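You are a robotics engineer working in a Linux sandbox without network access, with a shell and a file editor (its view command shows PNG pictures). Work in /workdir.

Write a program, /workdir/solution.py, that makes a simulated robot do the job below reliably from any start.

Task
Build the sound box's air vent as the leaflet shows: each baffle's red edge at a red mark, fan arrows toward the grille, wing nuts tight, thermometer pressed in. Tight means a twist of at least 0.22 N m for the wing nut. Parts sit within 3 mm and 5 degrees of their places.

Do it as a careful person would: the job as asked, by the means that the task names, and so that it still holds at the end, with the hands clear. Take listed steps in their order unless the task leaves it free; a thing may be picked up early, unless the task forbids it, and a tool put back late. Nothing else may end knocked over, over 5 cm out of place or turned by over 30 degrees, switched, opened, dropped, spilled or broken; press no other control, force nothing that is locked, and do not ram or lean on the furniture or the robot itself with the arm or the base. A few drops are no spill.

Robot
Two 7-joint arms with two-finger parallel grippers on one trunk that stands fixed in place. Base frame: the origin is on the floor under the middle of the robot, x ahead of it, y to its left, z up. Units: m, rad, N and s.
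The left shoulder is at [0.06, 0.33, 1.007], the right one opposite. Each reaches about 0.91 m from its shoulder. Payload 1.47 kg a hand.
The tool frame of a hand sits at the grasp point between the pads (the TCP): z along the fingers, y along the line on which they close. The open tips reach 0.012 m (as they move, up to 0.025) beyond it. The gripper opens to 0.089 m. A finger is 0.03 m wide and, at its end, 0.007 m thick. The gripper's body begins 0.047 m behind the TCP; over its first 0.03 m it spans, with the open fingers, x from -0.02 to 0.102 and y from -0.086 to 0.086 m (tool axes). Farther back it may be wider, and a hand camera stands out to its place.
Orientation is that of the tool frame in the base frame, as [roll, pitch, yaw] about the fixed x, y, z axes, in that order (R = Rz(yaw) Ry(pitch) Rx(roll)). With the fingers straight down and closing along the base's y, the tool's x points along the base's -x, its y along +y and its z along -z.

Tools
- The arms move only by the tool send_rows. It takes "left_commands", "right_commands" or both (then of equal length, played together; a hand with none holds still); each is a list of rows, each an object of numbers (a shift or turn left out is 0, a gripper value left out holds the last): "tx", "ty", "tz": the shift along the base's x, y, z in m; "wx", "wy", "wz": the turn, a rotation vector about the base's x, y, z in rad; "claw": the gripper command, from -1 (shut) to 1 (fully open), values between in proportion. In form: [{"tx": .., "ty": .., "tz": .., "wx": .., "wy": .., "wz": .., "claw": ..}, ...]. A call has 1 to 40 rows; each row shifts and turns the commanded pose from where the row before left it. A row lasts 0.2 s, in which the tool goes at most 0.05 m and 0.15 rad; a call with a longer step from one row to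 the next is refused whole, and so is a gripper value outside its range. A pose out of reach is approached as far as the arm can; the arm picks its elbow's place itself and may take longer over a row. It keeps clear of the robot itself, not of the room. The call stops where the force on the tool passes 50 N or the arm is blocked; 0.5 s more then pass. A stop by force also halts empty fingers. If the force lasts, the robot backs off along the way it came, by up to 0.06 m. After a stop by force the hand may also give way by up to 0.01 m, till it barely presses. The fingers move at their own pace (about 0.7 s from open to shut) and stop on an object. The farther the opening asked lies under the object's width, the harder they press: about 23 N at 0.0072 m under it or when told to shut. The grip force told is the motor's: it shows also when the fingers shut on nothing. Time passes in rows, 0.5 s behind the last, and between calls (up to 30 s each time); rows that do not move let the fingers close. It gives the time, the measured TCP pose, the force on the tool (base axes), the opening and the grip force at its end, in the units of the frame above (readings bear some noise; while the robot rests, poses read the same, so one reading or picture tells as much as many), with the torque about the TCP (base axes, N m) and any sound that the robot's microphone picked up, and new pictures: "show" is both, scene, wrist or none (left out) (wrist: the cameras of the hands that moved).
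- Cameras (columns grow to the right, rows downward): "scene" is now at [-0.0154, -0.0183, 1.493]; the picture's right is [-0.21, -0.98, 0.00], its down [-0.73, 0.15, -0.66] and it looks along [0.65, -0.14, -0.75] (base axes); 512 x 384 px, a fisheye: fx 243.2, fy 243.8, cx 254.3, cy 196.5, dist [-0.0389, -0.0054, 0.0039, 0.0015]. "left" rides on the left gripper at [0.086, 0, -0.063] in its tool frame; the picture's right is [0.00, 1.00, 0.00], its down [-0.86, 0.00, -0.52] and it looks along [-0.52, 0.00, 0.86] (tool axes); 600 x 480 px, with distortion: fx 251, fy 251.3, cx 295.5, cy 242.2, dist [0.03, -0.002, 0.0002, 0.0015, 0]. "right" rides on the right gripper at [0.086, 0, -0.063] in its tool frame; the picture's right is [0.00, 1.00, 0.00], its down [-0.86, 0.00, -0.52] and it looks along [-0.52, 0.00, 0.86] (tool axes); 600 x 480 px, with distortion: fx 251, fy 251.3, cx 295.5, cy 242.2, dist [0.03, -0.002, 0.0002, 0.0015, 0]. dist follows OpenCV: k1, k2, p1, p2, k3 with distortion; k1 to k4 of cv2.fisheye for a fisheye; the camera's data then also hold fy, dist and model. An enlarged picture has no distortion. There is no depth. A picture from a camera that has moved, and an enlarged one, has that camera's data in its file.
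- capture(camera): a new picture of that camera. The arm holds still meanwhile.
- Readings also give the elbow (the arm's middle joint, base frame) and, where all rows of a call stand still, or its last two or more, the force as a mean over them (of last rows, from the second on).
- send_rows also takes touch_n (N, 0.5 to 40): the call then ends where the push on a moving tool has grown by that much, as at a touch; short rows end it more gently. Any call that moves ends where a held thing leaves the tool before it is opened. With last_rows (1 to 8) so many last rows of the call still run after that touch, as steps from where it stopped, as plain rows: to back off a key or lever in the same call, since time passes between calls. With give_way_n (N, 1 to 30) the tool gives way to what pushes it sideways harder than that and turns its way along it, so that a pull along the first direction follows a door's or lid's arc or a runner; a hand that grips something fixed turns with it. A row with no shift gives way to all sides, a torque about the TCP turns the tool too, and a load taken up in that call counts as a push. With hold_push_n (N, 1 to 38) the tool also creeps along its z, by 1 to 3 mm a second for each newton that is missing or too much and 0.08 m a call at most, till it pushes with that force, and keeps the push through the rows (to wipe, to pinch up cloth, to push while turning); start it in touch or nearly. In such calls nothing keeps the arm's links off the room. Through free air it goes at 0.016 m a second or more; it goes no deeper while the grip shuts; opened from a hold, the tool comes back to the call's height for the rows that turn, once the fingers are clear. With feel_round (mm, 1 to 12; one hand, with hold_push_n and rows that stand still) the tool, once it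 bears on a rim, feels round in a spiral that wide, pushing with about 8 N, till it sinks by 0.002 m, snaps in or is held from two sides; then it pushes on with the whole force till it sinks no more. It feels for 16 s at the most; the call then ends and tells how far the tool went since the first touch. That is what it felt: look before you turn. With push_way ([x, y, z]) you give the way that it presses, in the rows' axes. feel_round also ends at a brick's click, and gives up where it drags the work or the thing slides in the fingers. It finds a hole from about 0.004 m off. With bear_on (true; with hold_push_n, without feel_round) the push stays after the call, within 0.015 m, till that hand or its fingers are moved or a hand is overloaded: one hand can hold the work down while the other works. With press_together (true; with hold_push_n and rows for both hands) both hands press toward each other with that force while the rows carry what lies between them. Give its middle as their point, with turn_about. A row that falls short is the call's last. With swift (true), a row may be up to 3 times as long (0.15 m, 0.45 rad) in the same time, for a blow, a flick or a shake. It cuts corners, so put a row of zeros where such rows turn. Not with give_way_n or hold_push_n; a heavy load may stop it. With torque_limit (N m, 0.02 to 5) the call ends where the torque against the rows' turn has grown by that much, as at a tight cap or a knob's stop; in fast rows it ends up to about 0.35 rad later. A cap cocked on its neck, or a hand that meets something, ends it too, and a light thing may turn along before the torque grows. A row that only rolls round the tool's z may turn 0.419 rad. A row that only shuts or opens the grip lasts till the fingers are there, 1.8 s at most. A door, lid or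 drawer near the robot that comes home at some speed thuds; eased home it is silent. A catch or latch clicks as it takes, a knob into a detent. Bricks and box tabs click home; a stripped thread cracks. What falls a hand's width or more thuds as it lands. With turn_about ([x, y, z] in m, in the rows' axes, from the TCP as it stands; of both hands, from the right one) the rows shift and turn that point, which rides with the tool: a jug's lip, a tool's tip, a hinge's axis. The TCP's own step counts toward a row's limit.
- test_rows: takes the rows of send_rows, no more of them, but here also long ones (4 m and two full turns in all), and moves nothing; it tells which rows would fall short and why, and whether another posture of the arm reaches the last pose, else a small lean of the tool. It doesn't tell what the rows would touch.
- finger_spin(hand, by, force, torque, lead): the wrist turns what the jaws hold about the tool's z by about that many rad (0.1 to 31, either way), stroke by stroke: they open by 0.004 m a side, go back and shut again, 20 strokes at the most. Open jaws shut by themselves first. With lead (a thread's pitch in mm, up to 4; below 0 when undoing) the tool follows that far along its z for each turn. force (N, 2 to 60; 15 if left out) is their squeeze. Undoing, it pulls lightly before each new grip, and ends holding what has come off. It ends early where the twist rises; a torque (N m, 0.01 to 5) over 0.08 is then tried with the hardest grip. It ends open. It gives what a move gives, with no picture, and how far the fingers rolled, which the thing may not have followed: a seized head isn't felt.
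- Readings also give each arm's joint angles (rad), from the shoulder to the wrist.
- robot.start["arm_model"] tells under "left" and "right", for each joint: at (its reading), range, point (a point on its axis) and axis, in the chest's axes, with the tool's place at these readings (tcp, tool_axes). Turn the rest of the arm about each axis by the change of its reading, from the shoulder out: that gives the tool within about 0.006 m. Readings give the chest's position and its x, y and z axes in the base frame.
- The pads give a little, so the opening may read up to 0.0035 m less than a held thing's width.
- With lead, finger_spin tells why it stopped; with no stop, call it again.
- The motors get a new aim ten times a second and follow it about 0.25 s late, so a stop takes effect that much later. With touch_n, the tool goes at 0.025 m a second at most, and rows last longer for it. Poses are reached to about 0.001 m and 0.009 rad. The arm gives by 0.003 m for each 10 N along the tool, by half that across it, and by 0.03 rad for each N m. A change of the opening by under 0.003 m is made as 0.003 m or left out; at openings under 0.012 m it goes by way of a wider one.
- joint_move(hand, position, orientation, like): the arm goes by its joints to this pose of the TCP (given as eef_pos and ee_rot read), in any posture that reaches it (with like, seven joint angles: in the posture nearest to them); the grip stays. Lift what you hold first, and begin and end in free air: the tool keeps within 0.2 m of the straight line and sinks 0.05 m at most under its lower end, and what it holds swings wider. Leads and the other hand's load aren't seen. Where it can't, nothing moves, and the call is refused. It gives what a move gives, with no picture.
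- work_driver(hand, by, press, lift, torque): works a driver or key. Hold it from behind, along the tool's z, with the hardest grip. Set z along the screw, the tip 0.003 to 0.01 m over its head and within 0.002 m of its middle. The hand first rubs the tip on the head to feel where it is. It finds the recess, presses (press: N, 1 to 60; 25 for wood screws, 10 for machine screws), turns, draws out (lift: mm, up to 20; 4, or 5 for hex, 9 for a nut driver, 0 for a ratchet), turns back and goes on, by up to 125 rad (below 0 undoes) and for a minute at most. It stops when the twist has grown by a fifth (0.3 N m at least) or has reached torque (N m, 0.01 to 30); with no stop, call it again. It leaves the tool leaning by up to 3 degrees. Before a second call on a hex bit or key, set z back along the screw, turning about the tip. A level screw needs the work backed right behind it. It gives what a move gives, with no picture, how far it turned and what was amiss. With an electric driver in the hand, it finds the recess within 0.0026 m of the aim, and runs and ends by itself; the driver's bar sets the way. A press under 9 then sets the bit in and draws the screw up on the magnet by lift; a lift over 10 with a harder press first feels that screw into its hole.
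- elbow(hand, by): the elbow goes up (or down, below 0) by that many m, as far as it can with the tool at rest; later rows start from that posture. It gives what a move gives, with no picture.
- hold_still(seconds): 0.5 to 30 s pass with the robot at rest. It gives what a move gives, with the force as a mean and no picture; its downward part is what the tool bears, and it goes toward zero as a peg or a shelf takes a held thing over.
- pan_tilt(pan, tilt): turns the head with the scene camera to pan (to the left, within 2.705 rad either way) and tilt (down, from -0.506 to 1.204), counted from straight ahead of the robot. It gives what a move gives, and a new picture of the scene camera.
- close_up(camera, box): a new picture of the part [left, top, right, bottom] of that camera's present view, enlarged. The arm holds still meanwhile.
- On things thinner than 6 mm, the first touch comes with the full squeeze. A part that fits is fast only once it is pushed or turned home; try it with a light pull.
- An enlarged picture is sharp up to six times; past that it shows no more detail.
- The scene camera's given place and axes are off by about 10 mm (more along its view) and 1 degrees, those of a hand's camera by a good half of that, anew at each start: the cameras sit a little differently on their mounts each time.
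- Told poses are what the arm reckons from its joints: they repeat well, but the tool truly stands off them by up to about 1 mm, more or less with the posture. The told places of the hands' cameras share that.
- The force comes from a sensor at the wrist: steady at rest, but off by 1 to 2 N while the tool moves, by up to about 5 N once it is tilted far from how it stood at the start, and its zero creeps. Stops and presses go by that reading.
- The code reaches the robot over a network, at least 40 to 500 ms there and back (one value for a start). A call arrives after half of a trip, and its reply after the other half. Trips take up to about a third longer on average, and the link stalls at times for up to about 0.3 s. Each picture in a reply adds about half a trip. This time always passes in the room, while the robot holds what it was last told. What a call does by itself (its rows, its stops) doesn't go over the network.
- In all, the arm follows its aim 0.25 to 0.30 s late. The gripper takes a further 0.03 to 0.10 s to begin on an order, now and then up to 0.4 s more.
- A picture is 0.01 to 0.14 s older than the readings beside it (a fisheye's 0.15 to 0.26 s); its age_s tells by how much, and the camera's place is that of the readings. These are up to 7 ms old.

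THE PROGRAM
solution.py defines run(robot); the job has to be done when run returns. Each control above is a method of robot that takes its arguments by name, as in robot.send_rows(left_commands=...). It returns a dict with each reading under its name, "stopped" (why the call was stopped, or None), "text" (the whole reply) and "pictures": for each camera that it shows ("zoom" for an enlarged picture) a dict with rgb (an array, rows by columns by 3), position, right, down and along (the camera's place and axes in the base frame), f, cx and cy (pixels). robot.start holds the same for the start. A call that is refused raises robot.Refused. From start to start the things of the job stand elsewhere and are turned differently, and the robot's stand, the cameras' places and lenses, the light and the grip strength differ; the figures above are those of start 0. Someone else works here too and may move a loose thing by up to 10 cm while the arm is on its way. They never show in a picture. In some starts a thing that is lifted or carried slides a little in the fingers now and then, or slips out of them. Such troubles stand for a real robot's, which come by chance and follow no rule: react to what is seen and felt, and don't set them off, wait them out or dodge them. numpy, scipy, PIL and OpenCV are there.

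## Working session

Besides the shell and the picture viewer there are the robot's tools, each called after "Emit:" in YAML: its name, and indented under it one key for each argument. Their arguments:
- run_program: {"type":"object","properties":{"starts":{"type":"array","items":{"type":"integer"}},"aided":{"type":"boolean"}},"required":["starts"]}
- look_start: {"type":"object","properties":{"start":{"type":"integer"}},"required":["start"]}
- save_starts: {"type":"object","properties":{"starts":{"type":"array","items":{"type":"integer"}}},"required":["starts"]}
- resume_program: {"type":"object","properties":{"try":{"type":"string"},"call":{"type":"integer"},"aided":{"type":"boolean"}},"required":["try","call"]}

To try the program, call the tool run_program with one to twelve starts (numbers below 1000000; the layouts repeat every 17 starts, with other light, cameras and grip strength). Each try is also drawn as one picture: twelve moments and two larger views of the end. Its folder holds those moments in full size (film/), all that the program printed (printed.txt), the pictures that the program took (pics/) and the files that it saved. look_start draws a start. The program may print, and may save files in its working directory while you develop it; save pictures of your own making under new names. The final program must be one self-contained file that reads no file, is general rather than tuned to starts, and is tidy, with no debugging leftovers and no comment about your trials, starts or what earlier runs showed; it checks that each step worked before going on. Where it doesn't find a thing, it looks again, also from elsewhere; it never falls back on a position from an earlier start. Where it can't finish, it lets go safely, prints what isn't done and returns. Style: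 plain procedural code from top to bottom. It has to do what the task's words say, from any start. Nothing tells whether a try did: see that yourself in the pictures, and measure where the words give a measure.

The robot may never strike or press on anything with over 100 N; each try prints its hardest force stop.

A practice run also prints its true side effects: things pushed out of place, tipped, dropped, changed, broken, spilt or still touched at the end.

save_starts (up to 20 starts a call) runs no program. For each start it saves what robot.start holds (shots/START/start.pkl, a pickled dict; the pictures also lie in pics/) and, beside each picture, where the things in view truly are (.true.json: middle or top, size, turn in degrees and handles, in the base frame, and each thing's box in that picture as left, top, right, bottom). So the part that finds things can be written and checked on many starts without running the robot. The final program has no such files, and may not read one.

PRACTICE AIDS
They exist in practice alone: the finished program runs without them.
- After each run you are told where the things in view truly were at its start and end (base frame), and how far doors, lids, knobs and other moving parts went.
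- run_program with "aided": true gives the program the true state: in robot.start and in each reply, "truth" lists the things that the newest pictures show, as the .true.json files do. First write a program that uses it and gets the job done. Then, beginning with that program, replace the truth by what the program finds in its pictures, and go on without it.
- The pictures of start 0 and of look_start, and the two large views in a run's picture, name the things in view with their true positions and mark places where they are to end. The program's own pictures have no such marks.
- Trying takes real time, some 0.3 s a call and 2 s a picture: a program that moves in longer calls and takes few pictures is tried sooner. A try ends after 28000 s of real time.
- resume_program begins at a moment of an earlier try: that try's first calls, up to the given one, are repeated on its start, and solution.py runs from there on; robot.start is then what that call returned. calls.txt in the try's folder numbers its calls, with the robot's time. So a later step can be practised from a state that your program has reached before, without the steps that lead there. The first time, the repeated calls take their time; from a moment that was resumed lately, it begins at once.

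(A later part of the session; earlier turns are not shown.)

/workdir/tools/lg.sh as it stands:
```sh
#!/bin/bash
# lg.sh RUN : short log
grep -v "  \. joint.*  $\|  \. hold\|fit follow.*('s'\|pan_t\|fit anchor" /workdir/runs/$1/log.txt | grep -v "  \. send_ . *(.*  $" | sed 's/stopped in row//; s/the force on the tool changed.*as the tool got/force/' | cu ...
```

```bash
cd /workdir; grep -n "SEARCH wing\|PLAN\|LOWER\|TROUBLE\|fit follow wing" runs/039_start1/log.txt | awk -F'[][ ]' '$2>=340 && $2<=830' | cut -c1-190 | head -90
```

```text
406:[357 651] SEARCH wing nut 2 [351, 354, 357] ['0.29', '0.28', '0.24'] (588.4 -352.8 760.2 | 112.0 -0.0 11.5) ERR(10.2 4.6 17.6 yaw -41 tilt 112/180) 14.5s
407:[357 651] SEARCH wing nut 2 [351, 354, 357] ['0.47', '0.43', '0.38'] (577.1 -365.8 748.4 | -71.1 -73.9 -103.1) ERR(6.6 1.1 10.3 yaw 25 tilt 85/180) 27.0s
420:[371 698] SEARCH wing nut 2 [363, 368, 371] ['0.28', '0.28', '0.22'] (578.8 -370.1 739.1 | 112.0 0.0 127.0) ERR(5.8 1.2 -3.4 yaw 75 tilt 112/180) 17.7s
421:[371 698] SEARCH wing nut 2 [363, 368, 371] ['0.36', '0.36', '0.33'] (580.8 -370.9 742.2 | -43.5 65.5 35.2) ERR(2.2 4.1 6.1 yaw -17 tilt 73/180) 31.9s
433:[384 745] SEARCH wing nut 2 [377, 381, 384] ['0.26', '0.24', '0.20'] (580.2 -360.5 739.1 | 112.0 0.0 21.6) ERR(3.4 -2.7 -3.5 yaw -30 tilt 112/180) 6.1s
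434:[384 745] SEARCH wing nut 2 [377, 381, 384] ['0.37', '0.37', '0.35'] (574.8 -367.8 744.9 | 62.5 -62.7 128.0) ERR(3.8 0.3 7.9 yaw 76 tilt 78/180) 9.4s
445:[396 787] SEARCH wing nut 2 [390, 393, 396] ['0.38', '0.38', '0.37'] (590.2 -355.2 730.2 | 0.0 0.0 -160.3) ERR(10.2 10.8 0.7 yaw -32 tilt 0/180) 12.7s
446:[396 787] SEARCH wing nut 2 [390, 393, 396] ['0.45', '0.40', '0.39'] (581.1 -364.2 741.1 | -1.7 14.7 -133.6) ERR(-0.4 -0.1 11.3 yaw -6 tilt 15/180) 10.9s
457:[408 819] SEARCH wing nut 2 [402, 405, 408] ['0.34', '0.32', '0.30'] (585.4 -375.5 730.5 | -0.0 -0.0 98.3) ERR(5.4 -9.5 1.0 yaw 46 tilt 0/180) 14.1s
458:[408 819] SEARCH wing nut 2 [402, 405, 408] ['0.49', '0.31', '0.28'] (590.5 -376.5 729.3 | -7.3 1.2 -14.5) ERR(10.9 -9.4 -0.3 yaw -67 tilt 7/180) 22.6s
469:[420 851] SEARCH wing nut 2 [414, 417, 420] ['0.18', '0.14', '0.12'] (847.5 -337.7 738.0 | 112.0 0.0 -145.9) ERR(211.5 68.6 -64.5 yaw 26 tilt 112/0) 5.2s
470:[420 851] SEARCH wing nut 2 [414, 417, 420] ['0.24', '0.18', '0.13'] (848.9 -333.7 725.1 | 64.4 26.8 -171.9) ERR(214.9 73.5 -70.3 yaw 0 tilt 67/0) 7.8s
481:[433 878] SEARCH wing nut 2 [427, 430, 433] ['0.31', '0.26', '0.25'] (833.6 -336.7 798.6 | 112.0 -0.0 7.7) ERR(203.8 53.5 -3.9 yaw -0 tilt 112/0) 7.3s
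482:[433 878] SEARCH wing nut 2 [427, 430, 433] ['0.38', '0.36', '0.25'] (840.8 -341.9 742.9 | -73.1 -35.7 -2.8) ERR(208.6 66.3 -53.9 yaw -11 tilt 76/0) 8.3s
492:[445 901] SEARCH wing nut 2 [439, 442, 445] ['0.53', '0.50', '0.49'] (563.8 -445.0 790.4 | -0.0 0.0 61.6) ERR(-67.2 -46.0 0.9 yaw 54 tilt 0/0) 3.7s
493:[445 901] SEARCH wing nut 2 [439, 442, 445] ['0.55', '0.47', '0.35'] (578.1 -371.2 754.0 | 156.4 27.4 -124.3) ERR(-2.8 0.2 7.3 yaw 4 tilt 144/180) 5.1s
495:[445 901] PLAN LIFTOUT wing nut 2 right to None cost 2.2 grasp (4.1 -0.0 -13.1 | -9.6 -0.5 56.7) 1.5s
501:[451 922] fit follow wing nut 2 [('r', 451)] share 0.27 d (15.1 5.2 -0.4 | -0.5 -0.3 6.3) ERR(3.7 -3.4 13.3 yaw 11 tilt 171/180)
503:[451 922] TROUBLE the wing nut is not where it was
546:[475 978] SEARCH wing nut 2 [469, 472, 475] ['0.27', '0.26', '0.25'] (583.3 -361.1 728.4 | 0.0 0.0 -127.5) ERR(3.3 4.9 -1.1 yaw 1 tilt 0/180) 7.2s
547:[475 978] SEARCH wing nut 2 [469, 472, 475] ['0.36', '0.36', '0.34'] (582.6 -371.7 750.9 | -75.5 60.6 9.6) ERR(3.1 3.7 13.1 yaw -42 tilt 83/180) 13.5s
560:[489 1025] SEARCH wing nut 2 [481, 486, 489] ['0.26', '0.25', '0.24'] (575.8 -360.1 738.6 | 112.0 0.0 97.5) ERR(4.5 7.1 -3.9 yaw 46 tilt 112/180) 7.4s
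561:[489 1025] SEARCH wing nut 2 [481, 486, 489] ['0.38', '0.36', '0.36'] (582.6 -370.8 743.0 | -13.4 -77.4 -61.1) ERR(0.2 4.2 6.1 yaw 67 tilt 78/180) 8.3s
573:[502 1071] SEARCH wing nut 2 [495, 499, 502] ['0.21', '0.21', '0.21'] (592.5 -370.5 738.4 | 112.0 -0.0 -121.5) ERR(5.0 0.1 -4.1 yaw 6 tilt 112/180) 4.4s
574:[502 1071] SEARCH wing nut 2 [495, 499, 502] ['0.38', '0.36', '0.36'] (581.0 -374.7 745.9 | -141.6 61.0 -53.1) ERR(1.9 0.0 3.3 yaw 75 tilt 112/180) 7.0s
585:[514 1107] SEARCH wing nut 2 [508, 511, 514] ['0.36', '0.32', '0.31'] (589.9 -359.3 730.8 | -0.0 -0.0 -139.7) ERR(9.9 6.7 1.3 yaw -12 tilt 0/180) 3.4s
586:[514 1107] SEARCH wing nut 2 [508, 511, 514] ['0.46', '0.40', '0.36'] (574.8 -366.9 758.8 | -171.8 -47.3 -107.6) ERR(-6.0 -7.9 13.4 yaw 20 tilt 132/180) 5.9s
610:[538 1164] SEARCH wing nut 2 [532, 535, 538] ['0.19', '0.17', '0.17'] (590.8 -371.5 737.8 | 112.0 -0.0 -115.7) ERR(2.9 -1.7 -4.8 yaw 12 tilt 112/180) 5.1s
611:[538 1164] SEARCH wing nut 2 [532, 535, 538] ['0.34', '0.31', '0.30'] (582.1 -362.4 752.2 | 155.9 45.8 31.6) ERR(-1.2 -2.9 7.2 yaw -20 tilt 130/180) 6.6s
613:[538 1164] PLAN LIFTOUT wing nut 2 right to None cost 2.2 grasp (-2.2 1.9 -13.4 | -0.4 0.3 142.6) 1.1s
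619:[544 1198] fit follow wing nut 2 [('r', 544)] share 0.69 d (-0.1 -0.4 0.0 | 0.1 0.0 0.1) ERR(-0.4 0.0 0.9 yaw 1 tilt 179/180)
631:[555 1220] LOWER wing nut 2 5.5
643:[569 1237] SEARCH wing nut 2 [563, 566, 569] ['0.26', '0.25', '0.25'] (400.5 3.4 731.6 | 0.0 0.0 77.1)  5.2s
644:[569 1237] SEARCH wing nut 2 [563, 566, 569] ['0.35', '0.35', '0.33'] (398.7 2.6 753.6 | -161.3 26.5 -156.0)  7.7s
656:[582 1275] SEARCH wing nut 2 [576, 579, 582] ['0.31', '0.25', '0.23'] (848.7 -346.1 761.3 | 112.0 -0.0 6.7)  3.5s
657:[582 1275] SEARCH wing nut 2 [576, 579, 582] ['0.38', '0.30', '0.30'] (855.6 -337.7 754.7 | -150.4 1.6 166.9)  4.9s
667:[594 1297] SEARCH wing nut 2 [588, 591, 594] ['0.20', '0.19', '0.18'] (810.6 -384.4 752.6 | -0.0 0.0 95.2)  2.8s
668:[594 1297] SEARCH wing nut 2 [588, 591, 594] ['0.27', '0.25', '0.20'] (812.8 -359.3 756.4 | 175.7 34.8 87.5)  5.1s
678:[606 1318] SEARCH wing nut 2 [600, 603, 606] ['0.16', '0.15', '0.14'] (917.9 -309.3 738.4 | 112.0 0.0 8.0)  3.8s
679:[606 1318] SEARCH wing nut 2 [600, 603, 606] ['0.20', '0.20', '0.16'] (913.0 -324.1 727.6 | -48.3 5.4 11.3)  5.6s
689:[618 1341] SEARCH wing nut 2 [612, 615, 618] ['0.15', '0.15', '0.12'] (672.0 -452.4 729.8 | -0.0 -0.0 55.4)  2.2s
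690:[618 1341] SEARCH wing nut 2 [612, 615, 618] ['0.16', '0.15', '0.12'] (674.0 -463.2 751.2 | -171.5 13.3 84.5)  3.6s
702:[632 1365] SEARCH wing nut 2 [624, 629, 632] ['0.31', '0.28', '0.28'] (533.3 -277.3 752.0 | 0.0 0.0 -87.1)  3.3s
703:[632 1365] SEARCH wing nut 2 [624, 629, 632] ['0.27', '0.26', '0.21'] (527.1 -279.4 743.7 | -97.6 -75.5 -58.7)  5.0s
714:[644 1394] SEARCH wing nut 2 [638, 641, 644] ['0.37', '0.27', '0.25'] (649.8 -175.3 752.3 | 0.0 0.0 93.3)  4.8s
715:[644 1394] SEARCH wing nut 2 [638, 641, 644] ['0.45', '0.36', '0.33'] (648.0 -170.7 796.4 | 127.2 78.5 -50.0)  5.4s
727:[657 1427] SEARCH wing nut 2 [651, 654, 657] ['0.25', '0.21', '0.21'] (836.7 -335.8 798.7 | 112.0 0.0 7.8)  3.7s
728:[657 1427] SEARCH wing nut 2 [651, 654, 657] ['0.34', '0.30', '0.21'] (836.3 -353.4 790.2 | -74.8 -26.9 0.9)  5.3s
738:[669 1451] SEARCH wing nut 2 [663, 666, 669] ['0.18', '0.17', '0.03'] (474.9 -497.0 844.0 | -0.0 0.0 -156.9)  2.2s
739:[669 1451] SEARCH wing nut 2 [663, 666, 669] ['0.16', '0.15', '0.13'] (457.5 -362.3 760.7 | -176.0 74.8 13.4)  4.6s
751:[683 1477] SEARCH wing nut 2 [676, 680, 683] ['0.42', '0.41', '0.41'] (394.8 16.3 730.4 | 0.0 -0.0 -74.2)  3.7s
752:[683 1477] SEARCH wing nut 2 [676, 680, 683] ['0.25', '0.25', '0.24'] (393.7 23.0 739.9 | -120.0 71.6 122.4)  4.3s
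763:[695 1506] SEARCH wing nut 2 [689, 692, 695] ['0.24', '0.23', '0.22'] (400.7 -313.7 728.4 | 0.0 -0.0 -179.1)  4.2s
764:[695 1506] SEARCH wing nut 2 [689, 692, 695] ['0.30', '0.23', '0.19'] (466.2 -411.4 734.5 | 1.7 1.7 -88.6)  7.0s
775:[707 1540] SEARCH wing nut 2 [701, 704, 707] ['0.20', '0.19', '0.16'] (464.4 -361.0 730.0 | 0.0 0.0 89.0)  4.1s
776:[707 1540] SEARCH wing nut 2 [701, 704, 707] ['0.29', '0.27', '0.27'] (464.5 -423.3 732.7 | 5.3 -9.5 91.3)  6.1s
787:[719 1572] SEARCH wing nut 2 [713, 716, 719] ['0.18', '0.18', '0.17'] (465.2 -449.0 730.1 | 0.0 -0.0 -91.3)  3.2s
788:[719 1572] SEARCH wing nut 2 [713, 716, 719] ['0.26', '0.21', '0.15'] (465.6 -448.1 733.9 | 2.8 -0.2 91.2)  5.3s
799:[731 1602] SEARCH wing nut 2 [725, 728, 731] ['0.48', '0.48', '0.43'] (405.0 -85.7 790.4 | 0.0 -0.0 -100.7)  3.5s
800:[731 1602] SEARCH wing nut 2 [725, 728, 731] ['0.40', '0.40', '0.38'] (405.1 4.0 748.7 | -138.4 55.1 72.3)  5.0s
811:[743 1630] SEARCH wing nut 2 [737, 740, 743] ['0.30', '0.28', '0.22'] (401.8 3.2 726.9 | -0.0 -0.0 70.5)  4.7s
812:[743 1630] SEARCH wing nut 2 [737, 740, 743] ['0.31', '0.30', '0.30'] (399.7 -2.1 748.4 | 28.4 74.2 97.4)  6.1s
823:[755 1667] SEARCH wing nut 2 [749, 752, 755] ['0.31', '0.31', '0.18'] (603.4 145.5 730.0 | 0.0 -0.0 -62.1)  2.3s
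824:[755 1667] SEARCH wing nut 2 [749, 752, 755] ['0.42', '0.21', '0.17'] (628.4 101.9 739.7 | -175.8 83.4 33.6)  5.2s
836:[769 1690] SEARCH wing nut 2 [763, 766, 769] ['0.25', '0.20', '0.14'] (722.7 -200.6 729.6 | 0.0 -0.0 -99.2)  2.7s
837:[769 1690] SEARCH wing nut 2 [763, 766, 769] ['0.16', '0.15', '0.15'] (533.1 -109.6 843.7 | 100.3 86.5 -76.6)  4.2s
847:[781 1713] SEARCH wing nut 2 [775, 778, 781] ['0.13', '0.13', '0.10'] (875.8 71.0 738.8 | 112.0 0.0 -172.5)  4.8s
848:[781 1713] SEARCH wing nut 2 [775, 778, 781] ['0.21', '0.20', '0.17'] (859.8 77.7 806.9 | 135.7 -4.2 -172.5)  6.8s
850:[781 1713] PLAN LIFTOUT wing nut 2 right to None cost 2.2 grasp (-2.6 1.2 -13.3 | 1.0 -2.3 148.1) 3.9s
859:[790 1754] fit follow wing nut 2 [('r', 790)] share 0.59 d (-0.0 4.0 0.3 | 0.0 -0.2 3.6) 
869:[799 1772] LOWER wing nut 2 11.5
883:[815 1795] SEARCH wing nut 2 [809, 812, 815] ['0.29', '0.28', '0.27'] (397.7 -2.7 730.7 | 0.0 0.0 67.7) ERR(-2.3 -1.7 1.2 yaw -5 tilt 0/180) 4.7s
884:[815 1795] SEARCH wing nut 2 [809, 812, 815] ['0.40', '0.37', '0.31'] (503.9 56.1 844.1 | 34.0 83.1 36.9) ERR(113.4 57.5 106.0 yaw -36 tilt 84/180) 5.3s
886:[815 1795] PLAN LIFTOUT wing nut 2 right to None cost 2.2 grasp (-11.5 3.5 -13.4 | 0.2 -0.2 162.8) 3.2s
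895:[824 1834] fit follow wing nut 2 [('r', 824)] share 0.62 d (0.3 0.3 0.0 | -0.1 -0.0 0.6) ERR(0.0 1.1 1.6 yaw 0 tilt 180/180)
```

```bash
cd /workdir; tools/lg.sh 039_start5 220 | awk -F'[][ ]' '$2>=135 && $2<=260' | head -90
```

```text
[138 292] fit follow duct [('r', 138)] share 0.89 d (2.4 -0.3 -0.1 | -0.1 -0.0 0.0) ERR(0.8 0.4 0.2 yaw 0 tilt 0/0)
[141 292] fit sight_load fan [('r', 139), ('l', 140), ('s', 141)] share 0.77 d (1.2 -0.6 -1.4 | -0.3 0.1 0.4) ERR(0.1 -0.0 0.8 yaw 0 tilt 0/0)
[142 298]   . send_ r {'touch_n': 5} (669.8 106.2 926.4 | -179.8 -30.0 8.0) F [0.2, 0.0, -0.8] M [-0.02, 0.05, -0.01] w 24.4 g 25.0  
[143 306]   . send_ r {'touch_n': 5} (670.7 106.1 824.7 | -179.7 -30.1 7.9) F [0.2, -0.4, 2.6] M [0.03, 0.04, 0.01] w 24.4 g 25.1  
[143 306] LOWER fan 1.1
[146 309] fit follow fan [('r', 146)] share 0.92 d (0.3 -0.5 -0.2 | 0.0 -0.1 0.2) ERR(-0.4 -0.3 -0.1 yaw 0 tilt 0/0)
[146 309] STEP 2 put_in_plate (['grille'], 149, [0.0, 180.0]) real 671 cpu 133 MB 270
[146 309] PLAN  grille right to duct cost 1.5 grasp (0.0 3.0 39.2 | 180.0 -30.0 -90.0) 0.5s
[154 319] fit follow grille [('r', 154)] share 0.99 d (-3.0 1.3 0.0 | -0.0 0.0 0.4) ERR(0.8 -0.3 -1.3 yaw 0 tilt 0/0)
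[155 321]   . send_ r {'touch_n': 6} (549.6 -331.5 858.0 | 179.9 -29.8 -3.1) F [0.5, 0.0, -0.1] M [-0.02, 0.05, -0.02] w 22.0 g 0.1  
[156 325]   . send_ r {'touch_n': 4} (572.2 -332.7 817.9 | 179.9 -29.8 -3.1) F [0.5, 0.0, -0.1] M [-0.01, 0.06, -0.01] w 22.0 g 0.1  
[158 328]   . send_ r {'touch_n': 12} (572.5 -332.4 849.0 | 179.9 -29.8 -3.1) F [0.3, -0.1, -0.8] M [0.01, 0.05, 0.0] w 5.6 g 24.4  
[161 334]   . joint r  (679.5 111.6 1012.1 | -179.9 -29.3 8.1) F [-1.7, 3.0, -0.6] M [-0.26, -0.16, -0.17] w 0.0 g 19.5 STOP stopped (right hand): the held thing left the tool thud
[162 335] TROUBLE the right arm was stopped: stopped (right hand): the held thing left the tool; the commanded pose is now the measured one
[177 349] SEARCH grille [177] ['0.19', '0.18', '0.17'] (653.5 45.7 779.5 | 0.0 0.0 -163.3) ERR(-37.5 -14.3 -56.5 yaw 9 tilt 0/90) 2.6s
[177 349] SEARCH thermometer [177] ['0.59', '0.58', '0.40'] (859.1 -363.1 751.3 | 72.7 0.0 -70.1) ERR(2.7 3.6 -0.5 yaw 9 tilt 73/73) 3.8s
[177 349] FOLLOW grille False
[177 349] SEARCH grille [177] ['0.18', '0.18', '0.17'] (741.3 71.0 779.5 | 0.0 0.0 -165.4) ERR(50.3 11.0 -56.5 yaw 7 tilt 0/90) 1.8s
[177 349] SEARCH thermometer [177] ['0.59', '0.58', '0.40'] (859.1 -363.1 751.3 | 72.7 0.0 -70.1) ERR(2.7 3.6 -0.5 yaw 9 tilt 73/73) 4.0s
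[188 396] SEARCH grille [182, 185, 188] ['0.31', '0.31', '0.30'] (690.6 20.6 781.3 | -0.0 -0.1 104.6) ERR(-0.4 -39.4 -54.7 yaw -83 tilt 0/90) 10.4s
[188 396] SEARCH grille [182, 185, 188] ['0.90', '0.90', '0.90'] (691.6 61.5 836.1 | -9.2 87.7 6.2) ERR(0.6 1.5 0.1 yaw -2 tilt 88/90) 42.0s
[188 396] STEP 2 put_in_plate (['grille'], 149, [0.0, 180.0]) real 834 cpu 198 MB 270
[188 396] PLAN HANDOVER grille right to None cost 6.7 grasp (-25.5 -18.0 45.0 | 97.0 0.0 90.0) 24.6s
[196 438] fit follow grille [('r', 196)] share 0.99 d (-1.1 -0.8 -0.3 | 0.1 -0.3 0.8) ERR(-0.6 0.7 -0.2 yaw -0 tilt 90/90)
[197 440]   . send_ r {'touch_n': 6} (684.2 7.3 905.1 | -173.3 -2.3 16.0) F [0.1, 0.2, 0.0] M [-0.05, 0.03, 0.0] w 23.6 g 0.2  
[198 443]   . send_ r {'touch_n': 4} (684.2 13.1 855.8 | -173.3 -2.4 16.0) F [0.1, 0.0, 0.5] M [-0.04, 0.01, -0.02] w 23.6 g 0.0  
[201 448] TROUBLE the fingers did not close on the grille
[214 457] SEARCH thermometer [214] ['0.58', '0.58', '0.47'] (858.9 -363.0 751.4 | 72.7 -0.0 -69.5) ERR(2.5 4.1 -0.4 yaw 9 tilt 73/73) 6.5s
[214 457] SEARCH thermometer [214] ['0.58', '0.58', '0.47'] (858.9 -363.0 751.4 | 72.7 -0.0 -69.5) ERR(2.5 4.1 -0.4 yaw 9 tilt 73/73) 4.2s
[226 504] SEARCH grille [220, 223, 226] ['0.62', '0.61', '0.56'] (736.3 58.7 780.1 | -0.0 -0.2 -165.8) ERR(46.3 -0.3 -55.9 yaw 6 tilt 0/90) 10.0s
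[226 504] SEARCH grille [220, 223, 226] ['0.93', '0.93', '0.93'] (690.8 60.4 835.9 | -5.7 87.9 8.3) ERR(0.8 1.4 -0.1 yaw 0 tilt 88/90) 11.6s
[226 504] STEP 2 put_in_plate (['grille'], 149, [0.0, 180.0]) real 991 cpu 257 MB 275
[226 504] PLAN HANDOVER grille right to None cost 7.3 grasp (-25.5 -18.0 45.0 | 97.0 0.0 90.0) 8.0s
[234 541] fit follow grille [('r', 234)] share 0.97 d (-1.6 -0.3 -0.2 | -0.0 -0.3 0.8) ERR(-0.8 1.1 -0.3 yaw -0 tilt 90/90)
[235 544]   . send_ r {'touch_n': 6} (681.6 6.0 905.1 | -173.3 -2.4 15.0) F [0.1, -0.1, 0.2] M [0.0, 0.02, -0.01] w 24.4 g 0.0  
[236 547]   . send_ r {'touch_n': 4} (682.1 13.2 856.5 | -173.3 -2.4 15.0) F [-0.1, 0.2, 0.7] M [-0.02, 0.01, -0.01] w 24.4 g 0.0  
[239 552] TROUBLE the fingers did not close on the grille
[252 563] FOLLOW grille False
[252 563] SEARCH grille [252] ['0.36', '0.36', '0.36'] (682.7 24.3 779.9 | 0.0 0.0 -172.0) ERR(-2.3 0.3 14.9 yaw 0 tilt 0/90) 3.0s
[252 563] SEARCH thermometer [252] ['0.60', '0.59', '0.40'] (858.9 -363.0 751.4 | 72.7 -0.0 -70.1) ERR(2.5 3.7 -0.4 yaw 9 tilt 73/73) 3.1s
[252 563] SEARCH leaflet [252] ['0.66', '0.66', '0.15'] (935.5 -33.7 867.0 | 60.0 0.0 -93.9)  2.2s
[252 563] FOLLOW grille False
[252 563] SEARCH grille [252] ['0.36', '0.36', '0.36'] (682.7 24.3 779.9 | 0.0 0.0 -172.0) ERR(-2.3 0.3 14.9 yaw 0 tilt 0/90) 2.3s
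[252 563] SEARCH thermometer [252] ['0.60', '0.59', '0.59'] (858.6 -362.9 751.7 | 72.7 -0.0 -70.1) ERR(2.2 3.8 -0.1 yaw 9 tilt 73/73) 2.7s
```

```bash
cd /workdir; awk -F'[][ ]' '($2>=196 && $2<=202)||($2>=234 && $2<=240)' runs/039_start5/log.txt | cut -c1-220; cat tools/show.py; python3 tools/show.py 3 520 039_start5:188 039_start5:196 039_start5:234 039_start5:226 
```

```text
[196 438] fit follow grille [('r', 196)] share 0.99 d (-1.1 -0.8 -0.3 | 0.1 -0.3 0.8) ERR(-0.6 0.7 -0.2 yaw -0 tilt 90/90)
[197 440]   . send_ r {'touch_n': 6} (684.2 7.3 905.1 | -173.3 -2.3 16.0) F [0.1, 0.2, 0.0] M [-0.05, 0.03, 0.0] w 23.6 g 0.2  
[198 443]   . send_ r {'touch_n': 4} (684.2 13.1 855.8 | -173.3 -2.4 16.0) F [0.1, 0.0, 0.5] M [-0.04, 0.01, -0.02] w 23.6 g 0.0  
[199 445]   . send_ r  (684.2 13.1 855.8 | -173.3 -2.4 16.0) F [-0.1, 0.1, 0.3] M [-0.03, 0.01, -0.01] w 0.0 g 20.2  
[200 446]   . send_ r  (684.3 13.0 855.9 | -173.3 -2.4 16.0) F [0.2, -0.3, 0.4] M [-0.03, 0.03, -0.01] w 24.0 g 0.0  
[201 448]   . send_ r  (683.5 5.0 920.7 | -173.3 -2.4 16.0) F [0.1, -0.2, 0.1] M [0.01, 0.02, -0.02] w 24.0 g 0.0  
[201 448] TROUBLE the fingers did not close on the grille
[202 450]   . joint r  (605.9 -442.4 1029.9 | -173.3 9.0 -48.8) F [0.1, 0.0, 0.0] M [-0.04, 0.02, 0.0] w 24.0 g 0.1  
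[234 541] fit follow grille [('r', 234)] share 0.97 d (-1.6 -0.3 -0.2 | -0.0 -0.3 0.8) ERR(-0.8 1.1 -0.3 yaw -0 tilt 90/90)
[235 544]   . send_ r {'touch_n': 6} (681.6 6.0 905.1 | -173.3 -2.4 15.0) F [0.1, -0.1, 0.2] M [0.0, 0.02, -0.01] w 24.4 g 0.0  
[236 547]   . send_ r {'touch_n': 4} (682.1 13.2 856.5 | -173.3 -2.4 15.0) F [-0.1, 0.2, 0.7] M [-0.02, 0.01, -0.01] w 24.4 g 0.0  
[237 549]   . send_ r  (682.1 13.1 855.5 | -173.3 -2.4 15.0) F [-0.1, 0.2, 0.4] M [-0.05, 0.0, -0.01] w 0.0 g 20.2  
[238 550]   . send_ r  (682.1 13.1 855.5 | -173.3 -2.4 15.0) F [-0.1, 0.2, 0.2] M [-0.03, 0.0, -0.01] w 24.0 g 0.1  
[239 552]   . send_ r  (680.5 4.7 920.9 | -173.3 -2.5 15.0) F [0.1, -0.1, 0.2] M [0.0, 0.03, 0.0] w 24.0 g 0.0  
[239 552] TROUBLE the fingers did not close on the grille
[240 553]   . joint r  (603.0 -443.6 1029.4 | -172.3 9.6 -50.0) F [0.2, -0.1, 0.2] M [-0.01, 0.04, 0.0] w 24.0 g 0.0  
"""show.py cols size run:n[:thing,thing] ... -> pics/m.png (things as known before that picture)"""
import sys;sys.path.insert(0,'tools')
from lay import *
G=load_all(globals());ims=[];run=None
for a in sys.argv[3:]:
    p=a.split(':')
    if 'start' in p[0]: run=p.pop(0)
    v=load_view(G,run,int(p[0]));th=[(n,T) for n,T in PLACE.items() if len(p)>1 and (p[1]=='all' or any(n.startswith(k) for k in p[1].split(',')))]
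    ims.append(label(overlay(G,v,th,int(sys.argv[2])),f'{run} {p[0]} {v["camera"]}'))
grid(ims,int(sys.argv[1]))
```

View /workdir/pics/m.png

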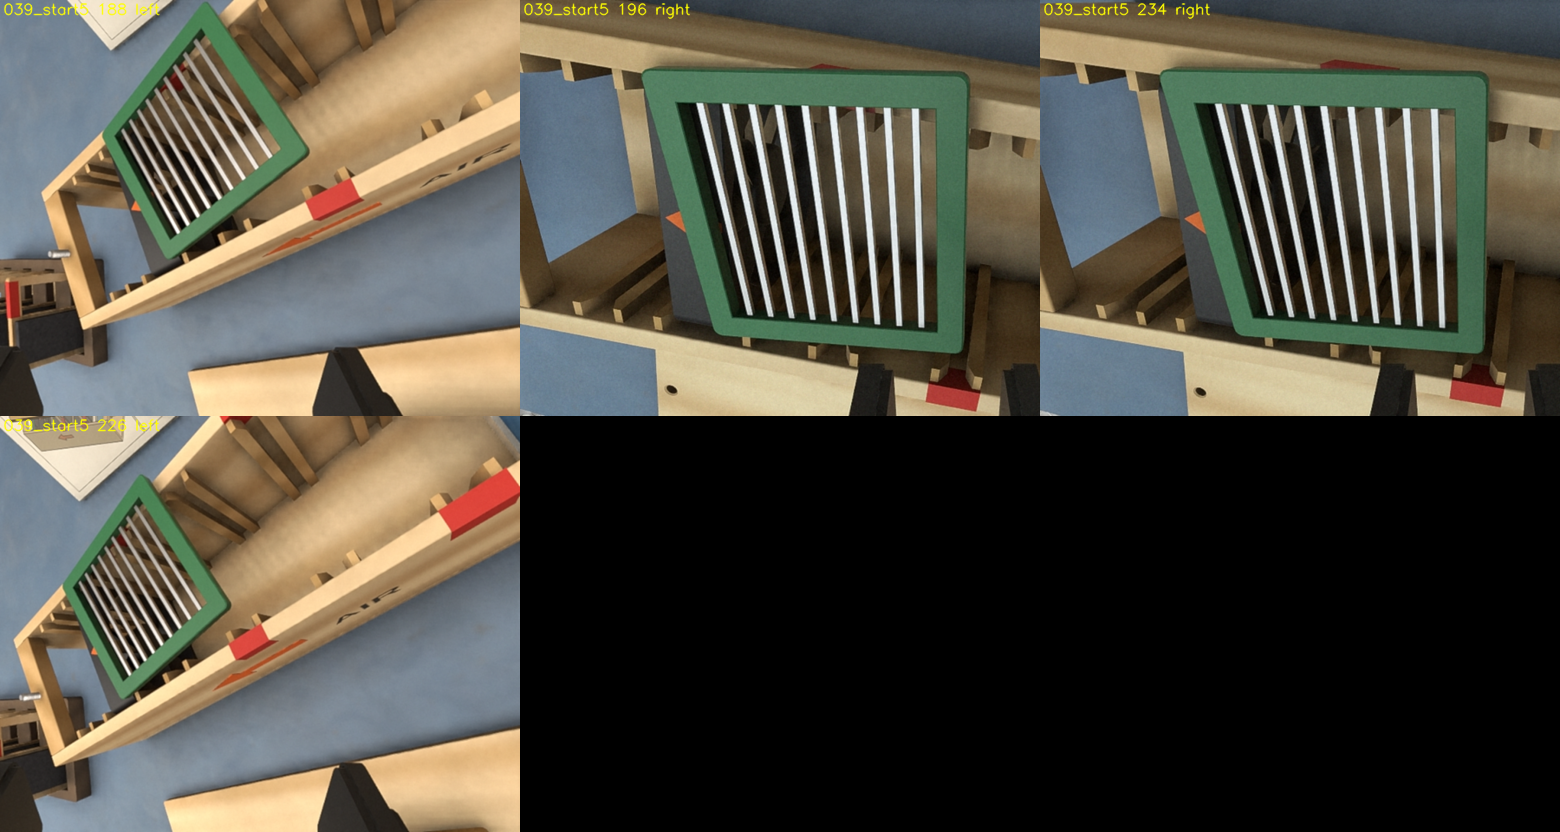

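```bash
cd /workdir; grep "SEARCH grille" runs/039_start5/log.txt | sed -n 9,14p | cut -c1-200; python3 tools/show.py 3 520 039_start5:$(grep "SEARCH grille" runs/039_start5/log.txt | sed -n 10p | sed 's/.*grille \[\([0-9]*\), \([0-9]*\), \([0-9]*\)\].*/\1 \2 \3/')
```

```text
[252 563] SEARCH grille [252] ['0.36', '0.36', '0.36'] (682.7 24.3 779.9 | 0.0 0.0 -172.0) ERR(-2.3 0.3 14.9 yaw 0 tilt 0/90) 2.3s
[264 611] SEARCH grille [258, 261, 264] ['0.27', '0.26', '0.22'] (721.0 44.3 780.8 | -0.0 -0.1 8.2) ERR(36.0 20.3 15.8 yaw 0 tilt 0/90) 26.3s
[264 611] SEARCH grille [258, 261, 264] ['0.82', '0.82', '0.82'] (686.0 25.3 764.6 | 179.0 -59.2 -171.4) ERR(1.0 1.3 -0.4 yaw 1 tilt 121/90) 26.1s
[292 682] SEARCH grille [285, 288, 292] ['0.08', '0.08', '0.07'] (683.8 -36.0 780.1 | -0.1 -0.1 -50.7) ERR(-1.2 -60.0 15.1 yaw -59 tilt 0/90) 11.7s
[292 682] SEARCH grille [285, 288, 292] ['0.87', '0.87', '0.87'] (685.3 24.8 765.1 | 90.2 -59.0 -172.0) ERR(0.3 0.8 0.1 yaw -0 tilt 90/90) 29.5s
[317 748] SEARCH grille [310, 313, 317] ['0.07', '0.07', '0.07'] (698.4 22.1 780.7 | 0.0 0.0 7.9) ERR(13.4 -1.9 15.7 yaw -0 tilt 0/90) 21.6s
```

View /workdir/pics/m.png

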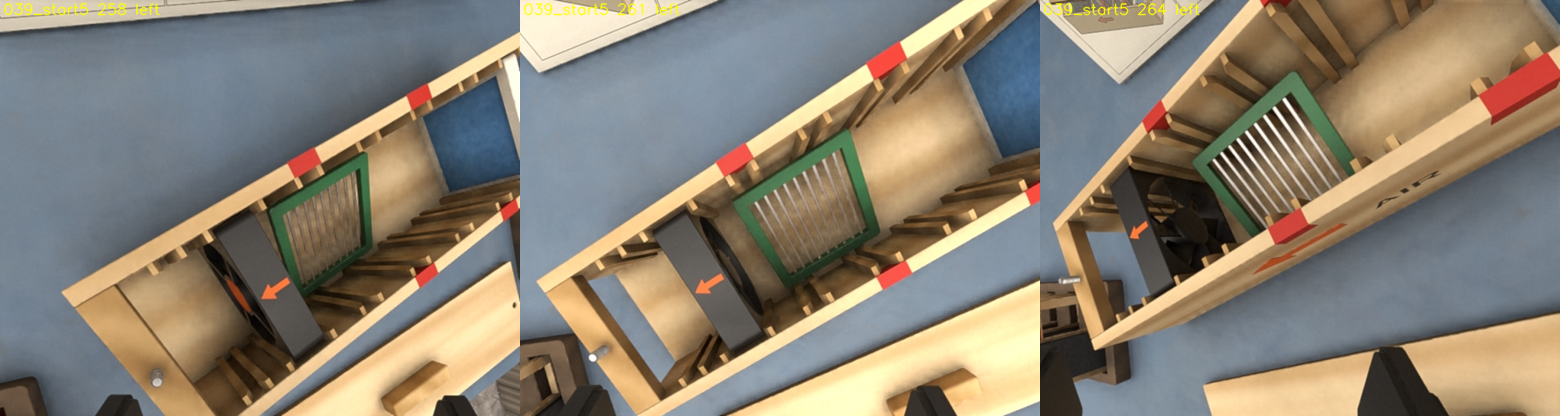

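```bash
cd /workdir; cat tools/ed.py; cat tools/fake.py; cat tools/lay.py | head -60; ls runs/039_start5/*.pkl
```

```text
def sub(f,*pairs):
    s=open('/workdir/dev/'+f).read()
    for a,b in zip(pairs[::2],pairs[1::2]):
        assert s.count(a)==1,(f,a,s.count(a)); s=s.replace(a,b)
    open('/workdir/dev/'+f,'w').write(s)
def fn(f,name,new):
    """replace one top-level function"""
    s=open('/workdir/dev/'+f).read();a=s.index('def '+name+'(');b=s.find('\n\n\n',a);b=len(s) if b<0 else b+3
    open('/workdir/dev/'+f,'w').write(s[:a]+(new.strip('\n')+'\n\n\n' if new else '')+s[b:])
"""fake.py LAYOUTS: plays the job on a kinematic stand-in with perfect sight; reports planning troubles. JIT=seed moves things a bit."""
import warnings;warnings.filterwarnings('ignore','Gimbal')
import sys,time,os;sys.path.insert(0,'tools')
from lay import *
G=load_all(globals())
class Fake:
    class Refused(Exception): pass
    def __init__(s):
        s.q={'left':np.array([0.677,-0.323,-0.265,2.133,-0.087,1.323,-2.695]),'right':np.array([1.098,-0.559,-0.431,2.129,-0.223,1.529,-2.407])}
        s.T={h:forward(h,s.q[h])[0][0] for h in HANDS};s.w={h:.0888 for h in HANDS};s.t=0;s.notes=[]
    def r(s):
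        s.t+=2;d={'stopped':None,'time':s.t,'heard':'snap'}
        for h in HANDS: d.update({h+'_eef_pos':s.T[h][:3,3],h+'_ee_rot':Rotation.from_matrix(s.T[h][:3,:3]).as_euler('xyz'),h+'_joint angles':s.q[h],h+'_grip_width':s.w[h],h+'_contact_force':[0,0,0],h+'_wrist_torque':[0,0,1]})
        return d
    def hold_still(s,seconds): return s.r()
    def joint_move(s,hand,position,orientation,like):
        s.q[hand]=np.array(like);s.T[hand]=forward(hand,s.q[hand])[0][0];return s.r()
    def send_rows(s,left_commands=None,right_commands=None,**o):
        h='left' if left_commands else 'right'
        for row in left_commands or right_commands:
            st=[row.get(k,0.) for k in ROW]
            if 'claw' in row: s.w[h]=(row['claw']+1)*.0444 or s.width
            if np.any(st):
                s.T[h]=nudge(s.T[h],st);Q=postures(h,s.T[h])
                if not len(Q): s.notes.append('OUT');continue
                d=np.abs(Q-s.q[h]).max(1)
                if d.min()>.6: s.notes.append('JUMP%.1f-%s'%(d.min(),sys._getframe(4).f_code.co_name))
                s.q[h]=Q[np.argmin(np.sum((Q-s.q[h])**2,1))]
        if o.get('touch_n')==3: s.T[h][2,3]+=.003
        return s.r()
def wrap(n,f): o=G[n];G[n]=lambda *a,**k:f(o,*a,**k)
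def route(o,*a):
    p=o(*a);tl=lambda a:np.degrees(np.arccos(min(1,-a[2,2])))
    for q in (p,p.get('taker')) if p else ():
        if q: R.notes.append('%s%s%.0f/%.0f(%.1f)'%('>'*(q is not p),q['hand'][0],tl(q['from']@q['grasp']),tl(pose_of(q['base'])@q['seat']@q['grasp']),q['cost']))
    return p
def trav(o,*a):
    F.clear();o(*a)
    if F and (max(F)<1 or len(F)>16): R.notes.append('way%.1f@%d'%(max(F),np.argmax(F)))
def clos(o,p): R.width=p['width'];o(p)
def reach(o,*a): R.width=1e-4;R.notes.append('DRAG%.0f'%(1e3*np.linalg.norm(a[3])) if len(a)>3 else '');return o(*a)
F=[];wrap('freedom',lambda o,*a:F.append(o(*a)) or F[-1]);wrap('travel',trav);wrap('choose_route',route);wrap('close_on',clos);wrap('reach_for',reach)
for n in ('close_view','sight_load','sight_duct'): G[n]=lambda *a,**k:None
G['follow']=lambda *a,**k:True
G['fit']=lambda n,T,*a:(T,1);G['caught']=lambda h:True
def thread(p): sight_stud(p);glide(p['hand'],hand_pose(p))
def down(p): h=p['hand'];roll(h,np.pi/2-wrist_angle(h));roll(h,-np.pi);glide(h,shift(z=-.005)@AIM[h]);roll(h,np.pi)
def look(n):
    DOUBT.pop(n,None);T=PLACE.pop(n);views_of(np.r_[T[:2,3],TABLE+.05],.1);PLACE[n]=T
G['find_thread']=thread;G['run_down']=down;G['look_for']=look
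G['lower']=(lambda o:lambda p:o(p)*0)(G['lower'])
DROP=os.environ.get('DROP')
def drop(k,rng):
    n=(['filter','fan','grille']+[b for b in BAFFLES if b not in BUILT][:1]*4+[None])[k] if k<7 else None if k==7 else [b for b in NUTS if b not in BUILT][0] if k<10 else 'thermometer'
    while n:
        st=shift(z=PLATES[kind(n)][0]/2e3)@turn('y',rng.choice([90.,-90])) if k<7 else shift(z=.0085)@turn('x',112.) if k<10 else shift(z=.0216)@turn('x',72.7)
        p=PLACE[n][:2,3]+rng.uniform(0,.8)*(PLACE['duct'][:2,3]-PLACE[n][:2,3])+rng.normal(size=2)*.05
        T=shift(*p,TABLE)@turn('z',rng.uniform(0,360))@st;H=carry(T,shape(n)['hull']);H[:,2]=TABLE+.0045
        if clearance(H[None],0.,['table',n])[0]>0 and inside_table(H).min()>0: PLACE[n]=T;R.notes.append('[%.2f %.2f]'%tuple(p));return
for s in map(int,sys.argv[1:]):
    for d in (PLACE,BUILT,HELD,NOW): d.clear()
    SHAPES.pop('duct',None);PLACE.update(places(G,truths(s)));D=PLACE['duct'];t=time.time();R=Fake();R.width=.015;NOW.update(R.r(),robot=R)
    for n,T in pickle.load(open('tools/seen.pkl','rb')).get(s,{}).items():
        if n in('thermometer','nut holder'): PLACE[n]=T
    if s==13: PLACE['wing nut 2']=shift(0,.11)@PLACE['wing nut 2']
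    for h in HANDS: AIM[h]=tool(h);MOUNT[h]=pickle.load(open('runs/017_start2/end.pkl','rb'))['MOUNT'][h]
    x,y=D[:2,3];TABLE_RIM[:]=[[x-.29,y-.65,TABLE],[x-.29,y+.65,TABLE],[x+.4,y+.65,TABLE],[x+.4,y-.65,TABLE]];out=[]
    for h in HANDS: park(h)
    for k,(text,f,a) in enumerate([('',draw_duct_near,())]+STEPS,-1):
        R.notes=[];t1=time.time();home=dict(PLACE)
        if DROP and k>=0: drop(k,np.random.default_rng([int(DROP),s,k]))
        state=dict(PLACE)
        pickle.dump(dict(PLACE=state,BUILT=dict(BUILT),TABLE_RIM=TABLE_RIM,now={k:v for k,v in NOW.items() if k!='robot'},closed='lid' in BUILT),open('/tmp/st_%d_%d.pkl'%(s,k),'wb'))
        for again in (0,1) if DROP else (0,):
            try: f(*a);break
            except Trouble as e:
                pickle.dump(dict(PLACE=state,BUILT=dict(BUILT),TABLE_RIM=TABLE_RIM,now={k:v for k,v in NOW.items() if k!='robot'},closed='lid' in BUILT),open('/tmp/fail_%d_%d.pkl'%(s,k),'wb'))
                R.notes.append('FAIL '+str(e));HELD.clear();PLACE.update(home)
        if R.notes: out.append('%d:'%k+' '.join(dict.fromkeys(R.notes))+(' %.0fs'%(time.time()-t1) if time.time()-t1>15 else ''))
    print(s,' | '.join(out),'%.0fs'%(time.time()-t),flush=True)
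import json,pickle,glob,numpy as np
def load_src(*files):
    G={}
    exec(compile(''.join(open('/workdir/dev/'+f).read() for f in files),'sol','exec'),G)
    return G
def truths(s):
    T={}
    def add(t):
        for k in T:
            if k[0]==t['name'] and np.linalg.norm(np.subtract(k[1],t['centre']))<0.01: return
        T[(t['name'],tuple(t['centre']))]=t
    for c in ['scene','right','left']:
        for t in json.load(open(f'/workdir/shots/{s}/pics/000_{c}.true.json'))['things']: add(t)
    return list(T.values())
def places(G,tr):
    shift,turn,TABLE=G['shift'],G['turn'],G['TABLE'];P={}
    def get(n): return [t for t in tr if t['name']==n]
    for d in get('plywood duct'): P['duct']=shift(*d['centre'][:2],TABLE)@turn('z',d['yaw']+180)
    for d in get('duct lid'): P['lid']=shift(*d['centre'][:2],d['foot_top_z'][0])@turn('z',d['yaw']+180)
    for i,d in enumerate(sorted(get('baffle board'),key=lambda t:t['centre'][1])): P['baffle %d'%(i+1)]=shift(*d['centre'])@turn('z',d['yaw'])
    for n,m in (('dust filter','filter'),('green grille','grille'),('fan','fan')):
        for d in get(n): P[m]=shift(*d['centre'])@turn('z',d['yaw']+180)
    for n,m in (('baffle holder','rack 1'),('fan holder','rack 2'),('wing nut holder','nut holder')):
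        for d in get(n): P[m]=shift(*d['centre'][:2],TABLE)@turn('z',d['yaw'])
    if 'rack 2' not in P and 'grille' in P: P['rack 2']=P['grille']@turn('z',180)@shift(.005,0,-.051)
    for i,d in enumerate(sorted(get('wing nut'),key=lambda t:-t['centre'][1])): P['wing nut %d'%(i+1)]=shift(*d['centre'][:2],d['foot_top_z'][0])@turn('z',d['yaw'])
    if 'nut holder' not in P and 'wing nut 1' in P: P['nut holder']=P['wing nut 1']@turn('z',-90)@shift(.06,0,-.06)
    if 'nut holder' in P:
        for i,x in enumerate((-.06,-.005)): P.setdefault('wing nut %d'%(i+1),P['nut holder']@shift(x,0,.06)@turn('z',90))
    for d in get('dial thermometer'):
        P['thermometer']=shift(*d['centre'])@turn('z',d['yaw'])@turn('x',d['tilt'])@shift(z=.033)
    for d in get('leaflet'): P['leaflet']=shift(*d['centre'])@turn('z',d['yaw']%180-180)@turn('x',63.)
    if 'leaflet' not in P and 'duct' in P: P['leaflet']=shift(P['duct'][0,3]+.23,P['duct'][1,3]+.05,.863)@turn('z',-90)@turn('x',63.)
    return P
import cv2
def overlay(G,view,things,size=None,crop=None):
    im=view['rgb'][:,:,::-1].copy();K=2;im=cv2.resize(im,None,fx=K,fy=K,interpolation=cv2.INTER_CUBIC);allu=[]
    for n,T in things:
        p,nr,at,w,sg=G['matches'](n,T,view,1.2)
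        if not len(p): continue
        u=G['project'](view,G['carry'](T,p));hit=(w>.25)&(abs(at-(u*nr).sum(1))<2*sg);allu.append(u)
        for a,h in zip((u+.5)*K-.5,hit): cv2.circle(im,tuple(int(x) for x in a*16),28,(0,255,0) if h else (255,0,255),-1,cv2.LINE_AA,4)
    if crop and allu:
        u=np.concatenate(allu[:1])*K;c=(u.min(0)+u.max(0))/2;r=int(np.ptp(u,axis=0).max()/2*crop)+10
        im=cv2.getRectSubPix(im,(int(2.5*r),2*r),tuple(float(x) for x in c))
    return cv2.resize(im,(size,size*4//5),interpolation=cv2.INTER_AREA) if size else im
def grid(ims,cols,out='pics/m.png'):
    ims=ims+[ims[0]*0]*(-len(ims)%cols)
    cv2.imwrite(out,np.vstack([np.hstack(ims[i:i+cols]) for i in range(0,len(ims),cols)]))
def load_cal(G,s):
    L=pickle.load(open(f'/workdir/runs/007_start{s}/cal.pkl','rb'));G['MOUNT'].update(L['mount']);G['PLACE'].clear();G['PLACE'].update(L['place']);return L['views']
def load_all(g):
    G=load_src(*[f.split('/')[-1] for f in sorted(glob.glob('/workdir/dev/p*.py'))]);g.update({k:v for k,v in G.items() if not k.startswith('__')});return G
def load_state(G,f):
    S=pickle.load(open(glob.glob(f if f[0]=='/' else '/workdir/runs/'+f)[0],'rb'));v=S.pop('view',None) or S.pop('loc',None)
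    G['NOW'].update(S.pop('now'));G['SHAPES'].pop('duct',None)
    if S.pop('closed'): G['SHAPES']['duct']=G['shape']('closed duct')
    for k,x in S.items():
        G[k].clear();(G[k].update if isinstance(x,dict) else G[k].extend)(x)
    return v
runs/039_start5/cycle0_749.pkl
runs/039_start5/cycle1_771.pkl
runs/039_start5/cycle2_874.pkl
runs/039_start5/cycle3_943.pkl
runs/039_start5/cycle4_1123.pkl
runs/039_start5/step0_93.pkl
runs/039_start5/step1_120.pkl
runs/039_start5/step2_146.pkl
runs/039_start5/step2_188.pkl
runs/039_start5/step2_226.pkl
runs/039_start5/step2_264.pkl
runs/039_start5/step2_424.pkl
runs/039_start5/step2_590.pkl
runs/039_start5/trouble_1020.pkl
runs/039_start5/trouble_1045.pkl
runs/039_start5/trouble_1056.pkl
runs/039_start5/trouble_1067.pkl
runs/039_start5/trouble_1077.pkl
runs/039_start5/trouble_162.pkl
runs/039_start5/trouble_201.pkl
runs/039_start5/trouble_239.pkl
runs/039_start5/trouble_412.pkl
runs/039_start5/trouble_578.pkl
runs/039_start5/trouble_749.pkl
```

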